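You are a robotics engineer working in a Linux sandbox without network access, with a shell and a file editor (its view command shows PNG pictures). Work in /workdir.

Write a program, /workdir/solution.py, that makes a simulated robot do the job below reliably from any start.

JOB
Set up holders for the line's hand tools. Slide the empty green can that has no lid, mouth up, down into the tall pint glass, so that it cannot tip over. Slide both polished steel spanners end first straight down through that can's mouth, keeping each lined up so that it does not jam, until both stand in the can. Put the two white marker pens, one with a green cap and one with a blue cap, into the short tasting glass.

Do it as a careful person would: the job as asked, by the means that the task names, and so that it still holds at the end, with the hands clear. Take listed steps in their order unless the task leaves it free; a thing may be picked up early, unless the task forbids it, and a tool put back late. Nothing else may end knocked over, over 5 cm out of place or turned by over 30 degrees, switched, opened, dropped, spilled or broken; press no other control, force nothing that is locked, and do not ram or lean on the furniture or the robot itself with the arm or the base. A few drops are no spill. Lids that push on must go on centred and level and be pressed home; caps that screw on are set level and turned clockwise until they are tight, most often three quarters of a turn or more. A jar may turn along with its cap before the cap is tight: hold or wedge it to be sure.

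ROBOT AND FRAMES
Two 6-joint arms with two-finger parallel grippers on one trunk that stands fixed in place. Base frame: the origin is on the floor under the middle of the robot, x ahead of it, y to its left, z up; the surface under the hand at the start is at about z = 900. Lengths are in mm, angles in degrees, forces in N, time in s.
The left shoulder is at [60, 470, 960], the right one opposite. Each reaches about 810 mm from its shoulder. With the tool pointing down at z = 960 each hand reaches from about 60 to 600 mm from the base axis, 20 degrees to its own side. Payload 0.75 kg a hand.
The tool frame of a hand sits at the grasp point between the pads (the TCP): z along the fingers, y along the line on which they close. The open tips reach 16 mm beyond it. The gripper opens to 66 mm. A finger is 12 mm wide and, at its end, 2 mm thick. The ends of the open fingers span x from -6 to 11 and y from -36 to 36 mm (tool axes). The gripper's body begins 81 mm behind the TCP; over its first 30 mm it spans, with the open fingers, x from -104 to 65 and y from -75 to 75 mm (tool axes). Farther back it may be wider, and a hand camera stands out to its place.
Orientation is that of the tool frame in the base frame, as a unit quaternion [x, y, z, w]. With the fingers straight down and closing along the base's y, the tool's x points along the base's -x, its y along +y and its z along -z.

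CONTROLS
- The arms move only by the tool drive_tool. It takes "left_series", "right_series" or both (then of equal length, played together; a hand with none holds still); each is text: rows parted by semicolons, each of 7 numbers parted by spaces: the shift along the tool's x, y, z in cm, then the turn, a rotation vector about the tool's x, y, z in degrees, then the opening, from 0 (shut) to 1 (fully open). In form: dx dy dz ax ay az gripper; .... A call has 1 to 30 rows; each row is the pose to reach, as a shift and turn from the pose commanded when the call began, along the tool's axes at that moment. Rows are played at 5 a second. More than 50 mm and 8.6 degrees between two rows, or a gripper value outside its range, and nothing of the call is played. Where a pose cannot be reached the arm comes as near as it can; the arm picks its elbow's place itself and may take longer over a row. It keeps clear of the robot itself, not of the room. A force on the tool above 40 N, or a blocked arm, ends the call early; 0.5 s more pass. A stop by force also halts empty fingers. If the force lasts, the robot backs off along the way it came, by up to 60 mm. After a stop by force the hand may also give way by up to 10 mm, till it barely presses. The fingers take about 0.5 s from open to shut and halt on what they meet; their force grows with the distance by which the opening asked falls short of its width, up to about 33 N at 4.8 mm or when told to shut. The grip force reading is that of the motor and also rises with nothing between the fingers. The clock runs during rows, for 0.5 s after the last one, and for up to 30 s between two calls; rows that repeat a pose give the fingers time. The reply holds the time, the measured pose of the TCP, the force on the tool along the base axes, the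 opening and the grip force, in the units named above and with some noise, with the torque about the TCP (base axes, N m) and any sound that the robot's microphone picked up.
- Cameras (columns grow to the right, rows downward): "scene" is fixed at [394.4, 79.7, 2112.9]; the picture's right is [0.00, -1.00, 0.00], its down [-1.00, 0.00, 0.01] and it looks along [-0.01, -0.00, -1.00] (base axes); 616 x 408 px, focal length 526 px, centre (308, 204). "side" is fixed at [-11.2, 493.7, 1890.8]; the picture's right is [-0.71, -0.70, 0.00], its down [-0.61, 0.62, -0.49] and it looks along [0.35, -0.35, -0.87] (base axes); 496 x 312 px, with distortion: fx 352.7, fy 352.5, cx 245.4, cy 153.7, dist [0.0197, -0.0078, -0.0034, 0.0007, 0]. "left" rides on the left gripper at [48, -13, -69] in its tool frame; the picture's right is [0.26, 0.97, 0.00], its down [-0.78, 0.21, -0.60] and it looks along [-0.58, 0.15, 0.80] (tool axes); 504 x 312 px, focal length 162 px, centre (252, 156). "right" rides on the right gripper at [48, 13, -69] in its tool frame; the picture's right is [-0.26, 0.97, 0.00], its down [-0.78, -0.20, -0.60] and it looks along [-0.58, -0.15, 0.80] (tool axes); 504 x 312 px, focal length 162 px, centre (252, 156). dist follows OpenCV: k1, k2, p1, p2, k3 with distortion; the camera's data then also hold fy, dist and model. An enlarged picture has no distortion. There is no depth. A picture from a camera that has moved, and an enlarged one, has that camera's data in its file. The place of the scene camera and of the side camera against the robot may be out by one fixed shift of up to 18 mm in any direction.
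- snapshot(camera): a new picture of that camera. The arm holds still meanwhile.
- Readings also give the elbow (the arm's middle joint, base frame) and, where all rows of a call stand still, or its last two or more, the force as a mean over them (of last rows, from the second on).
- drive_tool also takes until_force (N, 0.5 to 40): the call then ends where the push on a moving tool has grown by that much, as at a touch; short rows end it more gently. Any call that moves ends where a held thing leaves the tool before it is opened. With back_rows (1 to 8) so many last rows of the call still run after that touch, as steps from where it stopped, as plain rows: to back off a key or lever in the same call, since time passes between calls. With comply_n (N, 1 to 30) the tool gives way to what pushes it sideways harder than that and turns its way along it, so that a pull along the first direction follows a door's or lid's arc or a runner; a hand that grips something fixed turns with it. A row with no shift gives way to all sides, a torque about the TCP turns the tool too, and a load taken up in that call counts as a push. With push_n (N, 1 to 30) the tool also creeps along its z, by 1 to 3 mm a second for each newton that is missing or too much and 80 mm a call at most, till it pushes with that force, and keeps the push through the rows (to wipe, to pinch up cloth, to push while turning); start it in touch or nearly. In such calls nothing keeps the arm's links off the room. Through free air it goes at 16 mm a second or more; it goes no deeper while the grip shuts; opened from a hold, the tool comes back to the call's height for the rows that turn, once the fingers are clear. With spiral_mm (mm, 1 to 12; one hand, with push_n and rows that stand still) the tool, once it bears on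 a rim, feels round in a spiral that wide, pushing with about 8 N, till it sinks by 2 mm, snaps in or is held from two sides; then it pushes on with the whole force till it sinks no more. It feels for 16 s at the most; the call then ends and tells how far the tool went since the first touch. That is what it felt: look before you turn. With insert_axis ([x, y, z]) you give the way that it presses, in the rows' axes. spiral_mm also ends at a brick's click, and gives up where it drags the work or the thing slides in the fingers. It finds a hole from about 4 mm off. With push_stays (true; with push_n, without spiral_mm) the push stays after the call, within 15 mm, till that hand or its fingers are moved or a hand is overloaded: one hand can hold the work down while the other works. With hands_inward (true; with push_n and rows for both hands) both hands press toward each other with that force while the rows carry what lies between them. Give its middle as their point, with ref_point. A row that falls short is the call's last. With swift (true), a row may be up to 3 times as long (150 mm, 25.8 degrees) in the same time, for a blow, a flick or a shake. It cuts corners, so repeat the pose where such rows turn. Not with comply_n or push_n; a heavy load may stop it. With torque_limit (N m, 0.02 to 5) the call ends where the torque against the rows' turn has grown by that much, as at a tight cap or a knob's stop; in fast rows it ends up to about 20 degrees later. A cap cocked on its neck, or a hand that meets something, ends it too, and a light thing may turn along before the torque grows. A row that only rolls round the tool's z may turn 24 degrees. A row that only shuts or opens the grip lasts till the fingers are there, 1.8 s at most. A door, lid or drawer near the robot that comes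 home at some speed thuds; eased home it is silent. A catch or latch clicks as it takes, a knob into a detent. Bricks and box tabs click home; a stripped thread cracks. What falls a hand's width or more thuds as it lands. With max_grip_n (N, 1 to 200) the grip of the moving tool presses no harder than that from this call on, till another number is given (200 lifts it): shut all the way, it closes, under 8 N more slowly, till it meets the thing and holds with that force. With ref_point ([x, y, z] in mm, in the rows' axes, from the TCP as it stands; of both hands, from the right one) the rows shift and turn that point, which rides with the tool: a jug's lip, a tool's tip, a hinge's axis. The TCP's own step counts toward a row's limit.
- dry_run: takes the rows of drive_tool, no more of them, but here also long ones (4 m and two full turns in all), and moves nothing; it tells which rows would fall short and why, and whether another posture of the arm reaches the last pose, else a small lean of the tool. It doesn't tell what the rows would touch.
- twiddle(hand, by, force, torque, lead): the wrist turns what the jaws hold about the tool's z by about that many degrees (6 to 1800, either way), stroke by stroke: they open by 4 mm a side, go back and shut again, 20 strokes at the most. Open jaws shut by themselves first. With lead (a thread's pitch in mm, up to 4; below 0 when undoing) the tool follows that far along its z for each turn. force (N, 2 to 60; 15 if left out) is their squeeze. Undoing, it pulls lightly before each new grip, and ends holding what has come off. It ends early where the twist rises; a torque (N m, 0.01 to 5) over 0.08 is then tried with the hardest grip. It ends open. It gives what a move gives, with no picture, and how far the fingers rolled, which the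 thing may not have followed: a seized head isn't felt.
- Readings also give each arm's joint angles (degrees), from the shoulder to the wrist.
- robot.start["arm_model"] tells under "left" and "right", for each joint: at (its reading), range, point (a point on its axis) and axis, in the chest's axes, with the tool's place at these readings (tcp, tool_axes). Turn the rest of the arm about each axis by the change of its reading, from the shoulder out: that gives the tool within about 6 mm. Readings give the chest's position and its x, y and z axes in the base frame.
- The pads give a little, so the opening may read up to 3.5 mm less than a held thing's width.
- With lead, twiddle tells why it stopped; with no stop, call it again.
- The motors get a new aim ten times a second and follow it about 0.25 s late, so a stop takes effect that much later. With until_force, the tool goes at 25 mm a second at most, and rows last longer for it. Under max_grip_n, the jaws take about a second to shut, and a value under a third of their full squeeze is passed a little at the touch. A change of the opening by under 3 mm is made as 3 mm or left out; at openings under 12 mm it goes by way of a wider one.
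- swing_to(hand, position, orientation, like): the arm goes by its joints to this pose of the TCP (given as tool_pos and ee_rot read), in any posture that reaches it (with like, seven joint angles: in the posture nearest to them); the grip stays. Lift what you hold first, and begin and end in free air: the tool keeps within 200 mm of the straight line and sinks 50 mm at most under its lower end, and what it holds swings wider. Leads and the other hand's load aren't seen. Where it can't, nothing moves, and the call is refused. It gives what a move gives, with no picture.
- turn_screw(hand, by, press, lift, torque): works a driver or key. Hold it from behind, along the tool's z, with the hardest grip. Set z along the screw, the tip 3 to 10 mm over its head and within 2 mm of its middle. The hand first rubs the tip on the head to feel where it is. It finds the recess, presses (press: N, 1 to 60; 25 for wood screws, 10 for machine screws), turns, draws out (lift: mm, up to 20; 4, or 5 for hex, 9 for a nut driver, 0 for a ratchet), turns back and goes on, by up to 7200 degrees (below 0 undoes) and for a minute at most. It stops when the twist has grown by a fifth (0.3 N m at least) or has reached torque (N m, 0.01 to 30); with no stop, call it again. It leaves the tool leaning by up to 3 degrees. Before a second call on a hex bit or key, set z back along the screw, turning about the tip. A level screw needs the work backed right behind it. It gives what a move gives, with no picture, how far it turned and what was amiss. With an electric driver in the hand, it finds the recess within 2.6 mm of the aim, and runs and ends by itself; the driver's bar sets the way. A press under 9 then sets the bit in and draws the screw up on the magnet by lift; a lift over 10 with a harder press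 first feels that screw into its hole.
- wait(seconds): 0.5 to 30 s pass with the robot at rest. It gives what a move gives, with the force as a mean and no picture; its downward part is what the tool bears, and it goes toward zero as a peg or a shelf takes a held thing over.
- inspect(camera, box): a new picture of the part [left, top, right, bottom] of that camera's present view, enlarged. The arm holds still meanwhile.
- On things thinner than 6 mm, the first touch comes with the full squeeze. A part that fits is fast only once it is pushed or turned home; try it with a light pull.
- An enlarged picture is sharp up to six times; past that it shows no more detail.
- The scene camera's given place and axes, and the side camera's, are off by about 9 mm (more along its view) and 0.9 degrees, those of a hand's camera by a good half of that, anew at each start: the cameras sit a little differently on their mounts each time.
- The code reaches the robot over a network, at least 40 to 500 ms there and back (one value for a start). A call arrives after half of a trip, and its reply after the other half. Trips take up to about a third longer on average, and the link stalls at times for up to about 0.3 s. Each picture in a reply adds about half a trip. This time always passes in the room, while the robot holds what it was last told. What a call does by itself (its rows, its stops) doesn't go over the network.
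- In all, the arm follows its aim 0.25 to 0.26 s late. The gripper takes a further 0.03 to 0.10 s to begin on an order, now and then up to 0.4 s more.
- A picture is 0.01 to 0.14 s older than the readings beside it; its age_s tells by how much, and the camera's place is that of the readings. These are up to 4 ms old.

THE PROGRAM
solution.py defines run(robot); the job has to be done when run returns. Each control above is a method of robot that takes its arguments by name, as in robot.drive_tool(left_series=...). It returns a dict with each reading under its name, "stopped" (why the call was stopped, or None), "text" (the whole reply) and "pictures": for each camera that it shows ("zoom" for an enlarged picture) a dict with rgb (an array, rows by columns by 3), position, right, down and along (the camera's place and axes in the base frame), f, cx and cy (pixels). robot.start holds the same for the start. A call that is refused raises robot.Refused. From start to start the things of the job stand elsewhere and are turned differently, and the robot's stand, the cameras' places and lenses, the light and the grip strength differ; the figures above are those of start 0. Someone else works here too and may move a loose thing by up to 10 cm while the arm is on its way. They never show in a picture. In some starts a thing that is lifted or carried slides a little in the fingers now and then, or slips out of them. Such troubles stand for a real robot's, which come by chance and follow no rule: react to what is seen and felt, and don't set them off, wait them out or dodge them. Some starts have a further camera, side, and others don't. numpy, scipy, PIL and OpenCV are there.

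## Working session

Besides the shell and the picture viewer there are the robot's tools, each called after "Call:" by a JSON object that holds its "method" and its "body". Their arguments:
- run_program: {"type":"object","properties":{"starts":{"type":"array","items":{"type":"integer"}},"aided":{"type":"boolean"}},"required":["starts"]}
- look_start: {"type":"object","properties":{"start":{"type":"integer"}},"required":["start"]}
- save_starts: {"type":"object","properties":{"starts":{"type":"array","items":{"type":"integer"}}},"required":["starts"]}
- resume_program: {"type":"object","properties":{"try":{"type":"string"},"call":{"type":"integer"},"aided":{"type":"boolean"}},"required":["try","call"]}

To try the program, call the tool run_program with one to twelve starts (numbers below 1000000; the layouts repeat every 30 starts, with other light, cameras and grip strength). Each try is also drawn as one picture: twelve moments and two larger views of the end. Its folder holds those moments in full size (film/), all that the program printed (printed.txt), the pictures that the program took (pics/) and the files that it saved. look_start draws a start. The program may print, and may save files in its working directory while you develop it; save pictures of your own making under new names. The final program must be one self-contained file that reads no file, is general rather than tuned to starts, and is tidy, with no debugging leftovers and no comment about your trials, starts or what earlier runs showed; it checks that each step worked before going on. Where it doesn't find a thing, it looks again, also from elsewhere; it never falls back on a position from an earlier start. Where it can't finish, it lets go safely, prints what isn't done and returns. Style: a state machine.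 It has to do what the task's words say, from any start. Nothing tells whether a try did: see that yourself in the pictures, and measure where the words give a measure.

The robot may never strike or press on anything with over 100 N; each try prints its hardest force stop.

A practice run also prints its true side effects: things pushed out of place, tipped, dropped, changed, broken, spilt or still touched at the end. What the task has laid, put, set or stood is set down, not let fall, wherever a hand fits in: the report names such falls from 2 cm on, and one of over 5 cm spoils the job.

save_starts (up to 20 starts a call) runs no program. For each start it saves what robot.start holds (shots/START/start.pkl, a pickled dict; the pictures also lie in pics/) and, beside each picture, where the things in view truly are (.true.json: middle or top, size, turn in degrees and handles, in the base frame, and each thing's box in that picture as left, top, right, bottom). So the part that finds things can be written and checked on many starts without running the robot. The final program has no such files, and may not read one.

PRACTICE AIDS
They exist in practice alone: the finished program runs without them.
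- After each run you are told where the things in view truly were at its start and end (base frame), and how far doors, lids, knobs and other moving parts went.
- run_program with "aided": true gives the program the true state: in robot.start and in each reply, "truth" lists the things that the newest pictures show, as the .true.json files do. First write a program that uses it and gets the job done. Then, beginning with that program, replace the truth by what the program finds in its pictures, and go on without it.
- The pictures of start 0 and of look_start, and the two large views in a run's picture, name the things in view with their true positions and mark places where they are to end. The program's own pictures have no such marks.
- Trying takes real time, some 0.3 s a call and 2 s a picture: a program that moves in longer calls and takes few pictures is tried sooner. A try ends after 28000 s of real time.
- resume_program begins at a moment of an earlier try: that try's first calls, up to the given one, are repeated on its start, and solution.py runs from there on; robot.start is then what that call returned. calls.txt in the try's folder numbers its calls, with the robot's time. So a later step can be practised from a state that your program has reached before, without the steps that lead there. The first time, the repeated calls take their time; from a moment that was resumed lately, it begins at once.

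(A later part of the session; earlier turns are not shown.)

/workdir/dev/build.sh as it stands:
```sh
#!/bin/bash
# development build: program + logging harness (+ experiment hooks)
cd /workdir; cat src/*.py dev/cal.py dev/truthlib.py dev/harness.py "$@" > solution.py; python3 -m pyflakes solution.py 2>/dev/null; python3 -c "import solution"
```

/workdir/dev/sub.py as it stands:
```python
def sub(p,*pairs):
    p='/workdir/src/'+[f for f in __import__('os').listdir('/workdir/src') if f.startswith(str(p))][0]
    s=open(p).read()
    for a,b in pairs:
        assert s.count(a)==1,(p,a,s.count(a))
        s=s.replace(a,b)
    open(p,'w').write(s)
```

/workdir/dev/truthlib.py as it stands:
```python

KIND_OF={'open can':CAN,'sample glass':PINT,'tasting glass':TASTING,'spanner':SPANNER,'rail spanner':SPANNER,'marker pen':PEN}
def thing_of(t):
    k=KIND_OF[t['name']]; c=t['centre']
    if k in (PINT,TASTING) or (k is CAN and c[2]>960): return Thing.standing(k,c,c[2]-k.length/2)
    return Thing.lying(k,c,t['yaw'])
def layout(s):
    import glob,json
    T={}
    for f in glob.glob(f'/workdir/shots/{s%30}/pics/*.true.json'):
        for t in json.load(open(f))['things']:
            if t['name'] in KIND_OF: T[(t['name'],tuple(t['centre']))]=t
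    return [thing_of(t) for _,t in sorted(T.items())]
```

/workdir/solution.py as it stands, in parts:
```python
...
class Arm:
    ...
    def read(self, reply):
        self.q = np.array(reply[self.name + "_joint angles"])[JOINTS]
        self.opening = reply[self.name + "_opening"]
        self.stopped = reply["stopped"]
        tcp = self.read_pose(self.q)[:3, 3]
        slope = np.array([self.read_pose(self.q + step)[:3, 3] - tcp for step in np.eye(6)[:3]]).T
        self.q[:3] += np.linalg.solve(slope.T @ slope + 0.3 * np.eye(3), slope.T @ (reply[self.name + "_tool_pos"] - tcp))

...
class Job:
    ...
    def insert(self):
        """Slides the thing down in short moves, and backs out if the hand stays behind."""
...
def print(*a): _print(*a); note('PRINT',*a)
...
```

```bash
cd /workdir; cat src/55_bench.py
```

```text
# ------------------------------------------------------ what is on the bench

SURE = {PINT: 0.38, TASTING: 0.38, CAN: 0.28, SPANNER: 0.26, PEN: 0.33}    # likeness that counts as found
SURPLUS = 0.1       # so much more, if all are accounted for
MISTRUST = 0.05     # so much more for each time that a closer look found nothing there


def refit(thing, looks, shift, angle=0.0, rounds=9):
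    """Fits a thing that stands or lies on the bench."""
    level = pose(thing.centre, turn(UP, 0 if thing.upright else bearing(thing.axis)))
    shifts = np.broadcast_to(shift, 2)
    return fit(thing, looks, [*shifts, 0, 0, 0, 0 if thing.upright else angle], level, rounds)


def candidates(look, model, count):
    """Things like a model that a look may show, each with its likeness."""
    turns = [np.eye(3)] if model.upright else [np.eye(3), turn(UP, 180)]
    turns += [turn(EX, 180), turn(EY, 180)] if model.kind is SPANNER else []
    found = []
    for spot in filter(look.commands, spots(look, model, count)):
        fitted = [refit(Thing(spot.kind, spot.frame @ pose(axes=way)), [look], 3 if model.upright else (10, 3), 2, 6)
                  for way in turns]
        found.append(max(((likeness(look, thing), thing) for thing in fitted), key=lambda entry: entry[0]))
    return sorted(found, key=lambda entry: -entry[0])


def overlap(a, b):
    """Whether two things would have to be in the same place."""
    lines = [thing.centre[:2] + np.outer(np.linspace(-0.4, 0.4, 17) * thing.kind.length, thing.axis[:2]) for thing in (a, b)]
    gaps = np.linalg.norm(lines[0][:, None] - lines[1], axis=2).min(1)
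    reach = 0.55 * (a.kind.radius + b.kind.radius)
    return gaps.min() < reach if a.upright or b.upright else np.mean(gaps < reach) > 0.4


def evidence(looks, thing, blur=0.1):
    """By how many mm more of a thing's outline meet edges than by chance, over several looks."""
    return sum(look.evidence(thing, thing.frame[None], blur / look.scale(thing))[0] * look.scale(thing) for look in looks)


def sight(thing, views, hiding=(), level=0.0, doubt=0.0):
    """A thing as some views show it above a level, close to where it was; None if it is not there.

    It counts as unmoved unless the evidence grows by the share doubt."""
    looks = [Look(view, hiding, level=level) for view in views]
    seen = fit(thing, looks, [1.5 * (len(views) > 1), 5, 5, 0, 0, 0]) if thing.upright else refit(thing, looks, 6, 3)
    if evidence(looks, seen) < (1 + doubt) * evidence(looks, thing):
        seen = thing
    return seen if max(likeness(look, seen) for look in looks) > 0.8 * SURE[thing.kind] else None


def sight_held(thing, grip, views, behind=()):
    """A held thing as some views show it, though it may have slid or turned; None if they do not show it.

    grip is the frame of the grip on it: x along the thing, y across the fingers."""
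    looks = [Look(view, behind=behind) for view in views]
    close, far = [3, 2, 2.5, 1.5, 5, 1.5], [12, 2, 4, 3, 18, 6]
    seated, slid = fit(thing, looks, close, grip), fit(thing, looks, far, grip, 14)
    slid = fit(slid, looks, close, slid.frame @ inverse(thing.frame) @ grip)
    seen = slid if evidence(looks, slid) > 1.07 * evidence(looks, seated) + 4 else seated
    return seen if agreement(looks, seen) > 0.27 else None


def find_can(view):
    """The open can, and the pint glass too if the can stands in it; an empty list if there is none."""
    look = Look(view)
    on_bench, raised = (candidates(look, Thing.standing(CAN, (0, 0), TABLE + lift), 3) for lift in (0, PINT.floor))
    for score, can in raised[:1]:
        pint = sight(Thing.standing(PINT, can.centre), [view], [can])
        if score > 0.8 * SURE[CAN] and pint and pint.holds(can):
            return [can, pint]
    if not on_bench or on_bench[0][0] < SURE[CAN]:
        on_bench = candidates(look, Thing.lying(CAN, (0, 0), 0), 12)
    return [can for score, can in on_bench[:1] if score > SURE[CAN]]


def leaning_in(holder, kind, foot, toward, top=1, across=EX):
    """A rod that stands on a holder's floor, that far from its middle, and points to a place."""
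    foot = holder.end(-1) + holder.kind.floor * holder.axis + foot
    up = unit(toward - foot)
    return Thing(kind, pose(foot + up * kind.length / 2, axes_along(top * up, across)))


def pens_in(glass, views, placed):
    """The pens that stand in a glass, one of each colour at most: as they were placed, or leaning on its rim."""
    looks, best = [Look(view) for view in views], {}
    guesses = [(pen, [2.5, 3, 3, 0, 3, 3]) for pen in placed]
    for top, way, (foot, rim) in itertools.product((-1, 1), range(0, 360, 45), ((10, 18), (-12, 27))):
        guesses.append((leaning_in(glass, PEN, foot * heading(way), glass.end() + rim * heading(way), top), [2.5, 8, 8, 0, 7, 7]))
    for guess, spread in guesses:
        pen = fit(guess, looks, spread, rounds=7)
        met = sum(np.prod(look.match(pen)) for look in looks)
        colours = (cap_colour(look, pen) for look in sorted(looks, key=lambda look: -look.match(pen)[0]))
        colour = next(filter(None, colours), None)
        if colour and glass.holds(pen) and agreement(looks, pen) > 0.27 and met > best.get(colour, [0])[0]:
            best[colour] = met, Thing(PEN, pen.frame, colour)
    return [pen for _, pen in best.values()]


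def has_arrived(holder, view, backdrop):
    """Whether something now stands out of a holder's mouth that an earlier view did not show; None if they cannot tell."""
    over = np.vstack([circle(holder.kind.length / 2 + 12, radius) for radius in range(4, 25, 4)])
    shades = Look(changes(view, backdrop)).colours(place(holder.frame, over))
    if len(shades) > 30 and np.mean(shades > 80) > 0.05:
        return True
    return False if len(shades) > 0.85 * len(over) else None


def glints_in(can, view):
    """Points where steel stands out over the can's dark mouth and even rim, as seen from above."""
    mouth = can.end()
    grid = level_grid(mouth - 32.2, mouth + 32.2, 0.5, mouth[2])
    grey = cv2.GaussianBlur(view.sample(view.rgb, grid).mean(2), (0, 0), 1)
    x, y, _ = np.moveaxis(grid - mouth, -1, 0)
    radius = np.hypot(x, y)
    dx, dy = np.gradient(grey / np.percentile(grey[(radius > 26) & (radius < 29)], 75))
    contrast = np.where(radius < 22, np.hypot(dx, dy), np.abs(x * dy - y * dx) / radius)
    return view.on_level(view.project(grid[(contrast > 0.08) & (radius < 30)]), mouth[2] + 14)


def spanner_in(can, views, placed):
    """How a spanner that was placed in the can has come to rest, by some views, the last one from overhead."""
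    glints = glints_in(can, views[-1])
    looks = [Look(view, behind=[can], level=can.top[2], shaft=can) for view in views]
    foot, top = (placed.foot - can.foot) * [1, 1, 0], math.copysign(1, placed.axis[2])

    def support(guess, blur=0.1):
        return evidence(looks, guess, blur) + 0.08 * np.sum(guess.distance(glints) < 1.5)

    guesses = [leaning_in(can, SPANNER, foot, can.top + (23 - 7 * abs(heading(twist)[1])) * heading(way), top, heading(way + twist))
               for way in range(0, 360, 12) for twist in range(0, 360, 30)]
    guesses = sorted(guesses, key=lambda guess: -support(guess, 1.5))[:10]
    return max(guesses + [fit(guess, looks, [1.5, 2, 2, 10, 2, 2], pose(guess.top, guess.frame[:3, :3]), 7) for guess in guesses],
               key=support)


class Bench:
    """What is known of the things."""

    def __init__(self):
        self.free = []                              # holders, and rods that lie
        self.stowed = {SPANNER: [], PEN: []}        # placed from the mouths of their holders
        self.phantoms = []                          # things that a closer look did not bear out
        self.clutter = None

    def of(self, kind):
        return [thing for thing in self.free if thing.kind is kind]

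    def holder_for(self, kind):
        return next(iter(self.of(HOLDER_FOR[kind])), None)

    def inside(self, kind):
        """The things of a kind that stand in their holder. A rod that turns up on the bench is not among them."""
        holder = self.holder_for(kind)
        if holder is None:
            return []
        if kind is CAN:
            return [can for can in self.of(CAN) if holder.holds(can)]
        return [thing.moved(pose(holder.end())) for thing in self.stowed[kind][:COUNT[kind] - len(self.of(kind))]]

    def contents(self, holder):
        return [thing for kind, vessel in HOLDER_FOR.items() if vessel is holder.kind for thing in self.inside(kind)]

    def waiting(self, kind):
        return [thing for thing in self.of(kind) if thing not in self.inside(kind)]

    @property
    def things(self):
        return self.free + self.inside(SPANNER) + self.inside(PEN)

    def replace(self, old, new=None):
        self.free = [thing for thing in self.free if thing is not old] + [new] * (new is not None)

    def dismiss(self, thing):
        self.replace(thing)
        self.phantoms.append(thing)

    def mistrust(self, thing):
        return MISTRUST * sum(other.kind is thing.kind and overlap(thing, other) for other in self.phantoms)

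    def stow(self, kind, rods):
        self.stowed[kind] = [rod.moved(pose(-self.holder_for(kind).end())) for rod in rods]

    def take(self, thing):
        if thing.kind in self.stowed:
            self.stow(thing.kind, self.inside(thing.kind))
        self.replace(thing)

    def put_in(self, thing):
        if thing.kind is CAN:
            self.free.append(thing)
        else:
            self.stow(thing.kind, self.inside(thing.kind) + [thing])

    def missing(self):
        """The kinds of which not all things are accounted for."""
        return [kind for kind, count in COUNT.items() if len(self.of(kind)) + len(self.stowed.get(kind, ())) < count]

    def confirm(self, thing, views, hiding=(), doubt=0.0):
        """A thing as some views show it, noted in its place; None, with nothing changed, if they do not show it.

        The foot of a can in the pint glass wedges in the middle of the glass."""
        glass = self.holder_for(CAN) if thing in self.inside(CAN) else None
        seen = sight(thing, views, [*hiding, *self.contents(thing)], glass.top[2] if glass else 0.0, doubt)
        if seen and glass:
            axis = unit(seen.top - glass.foot - PINT.floor * UP)
            seen = Thing(CAN, pose(seen.top - axis * CAN.length / 2, axes_along(axis, EX)))
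        self.replace(thing, seen or thing)
        return seen

    def recheck(self, view):
        """Forgets the things that are no longer where they were, as far as a view can tell."""
        look = Look(view)
        for thing in sorted(self.free, key=lambda thing: thing.kind is CAN):
            if look.sees(thing.skin()).mean() > 0.7 and not self.confirm(thing, [view]):
                self.replace(thing)

    def search(self, view, kinds):
        """Adds what a view shows of some kinds."""
        if CAN in kinds:
            for thing in find_can(view):
                self.replace(next(iter(self.of(thing.kind)), None), thing)
        look = Look(view, self.of(CAN) + self.inside(PEN))
        for kind in (PINT, TASTING, PEN, SPANNER):
            if kind in kinds and len(self.of(kind)) < COUNT[kind]:
                model = Thing.standing(kind, (0, 0)) if kind.bore else Thing.lying(kind, (0, 0), 0)
                found = [(score - self.mistrust(thing), thing) for score, thing in candidates(look, model, 4 if kind.bore else 24)]
                for score, thing in sorted(found, key=lambda entry: -entry[0]):
                    clash = any(overlap(thing, other) and not thing.holds(other) for other in self.free)
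                    needed = SURE[kind] + (0.0 if kind in self.missing() else SURPLUS)
                    if score > needed and len(self.of(kind)) < COUNT[kind] and not clash:
                        self.free.append(thing)

    def note_clutter(self, view):
        """Marks what is strongly coloured and none of the job's: the crate, the controls and the like."""
        hsv = cv2.cvtColor(cv2.GaussianBlur(view.rgb, (0, 0), 2), cv2.COLOR_RGB2HSV)
        others = Look(view, self.things).clear > 0
        marks = cv2.morphologyEx(np.uint8((hsv[..., 1] > 125) & (hsv[..., 2] > 60) & others), cv2.MORPH_OPEN, np.ones((7, 7)))
        gaps = cv2.distanceTransform(1 - marks, cv2.DIST_L2, 3) * (view.eye[2] - TABLE) / view.f
        self.clutter = View(np.float32(np.clip(1.3 - gaps / 35, 0, 1)), view.frame, view.f, view.centre)

    def risk(self, points):
        """Grows with the low points that may be in clutter: they, and the bench under them, show among it."""
        low = points[points[:, 2] < TABLE + 190]
        if self.clutter is None or not len(low):
            return 0.0
        under = low * [1, 1, 0] + TABLE * UP
        return 8 * float(self.clutter.sample(self.clutter.rgb, np.array([low, under])).min(0).max())
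```

```bash
cd /workdir; python3 - <<'E'
import sys; sys.path.insert(0,'/workdir/dev')
from sub import sub
sub('80',('''        except (Trouble, self.cameras.robot.Refused) as trouble:
            print(f"{state.name.lower()}: {trouble}")''','''        except self.troubles as trouble:
            print(f"{state.name.lower()}: {trouble}")'''),
('''            except (Trouble, self.cameras.robot.Refused) as trouble:
                print(f"finish: {trouble}")''','''            except self.troubles as trouble:
                print(f"finish: {trouble}")'''),
('''        self.calibrated, self.plumbed, self.given_up = False, False, []
''','''        self.calibrated, self.plumbed, self.given_up = False, False, []
        self.troubles = (Trouble, robot.Refused, ValueError, IndexError, cv2.error)     # a fit may fail on a bad picture
'''))
E
dev/build.sh; rm -rf /tmp/src_038; cp -r src /tmp/src_038; python3 -c "import ast;ast.parse(open('solution.py').read())"; grep -h "PRINT" runs/03[1-7]*/log.txt | sed -E 's/^ *[0-9]+ +[0-9.]+ //' | cut -c1-70 | sort | uniq -c | sort -rn
```

```text
     56 PRINT done
     26 PRINT approach: the spanner is no longer where it was
     10 PRINT spanner: it takes another way in
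      5 PRINT set_down: no clear route for the left arm
      4 PRINT carry: held like this, the spanner cannot be got into the can
      3 PRINT grasp: the left arm was stopped: stopped in row 5 (left hand): t
      3 PRINT grasp: the fingers shut to 0 mm, which is no good grip on the sp
      3 PRINT approach: the pen is no longer where it was
      2 PRINT grasp: the right arm was stopped: stopped in row 7 (right hand):
      2 PRINT grasp: the right arm was stopped: stopped in row 6 (right hand):
      1 PRINT spanner: it met something on its way down
      1 PRINT spanner: it is not seen in its holder
      1 PRINT pen: it is not seen in its holder
      1 PRINT not done: 2 spanner(s) not in the can; 1 pen(s) not in the tasti
      1 PRINT not done: 1 spanner(s) not in the can; 2 pen(s) not in the tasti
      1 PRINT not done: 1 spanner(s) not in the can
      1 PRINT not done: 1 pen(s) not in the tasting glass
      1 PRINT grasp: the right arm was stopped: stopped in row 9 (right hand):
      1 PRINT grasp: the right arm was stopped: stopped in row 8 (right hand):
      1 PRINT grasp: the left arm was stopped: stopped in row 8 (left hand): t
      1 PRINT grasp: the left arm was stopped: stopped in row 7 (left hand): t
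      1 PRINT grasp: the left arm was stopped: stopped in row 6 (left hand): t
      1 PRINT grasp: the left arm was stopped: stopped in row 10 (left hand): 
      1 PRINT finish: no clear route for the left arm
      1 PRINT carry: the right arm was stopped: stopped in row 6 (right hand):
      1 PRINT carry: the left arm was stopped: stopped in row 6 (left hand): t
      1 PRINT carry: the left arm was stopped: stopped in row 5 (left hand): t
      1 PRINT carry: the left arm was stopped: stopped in row 17 (left hand): 
```

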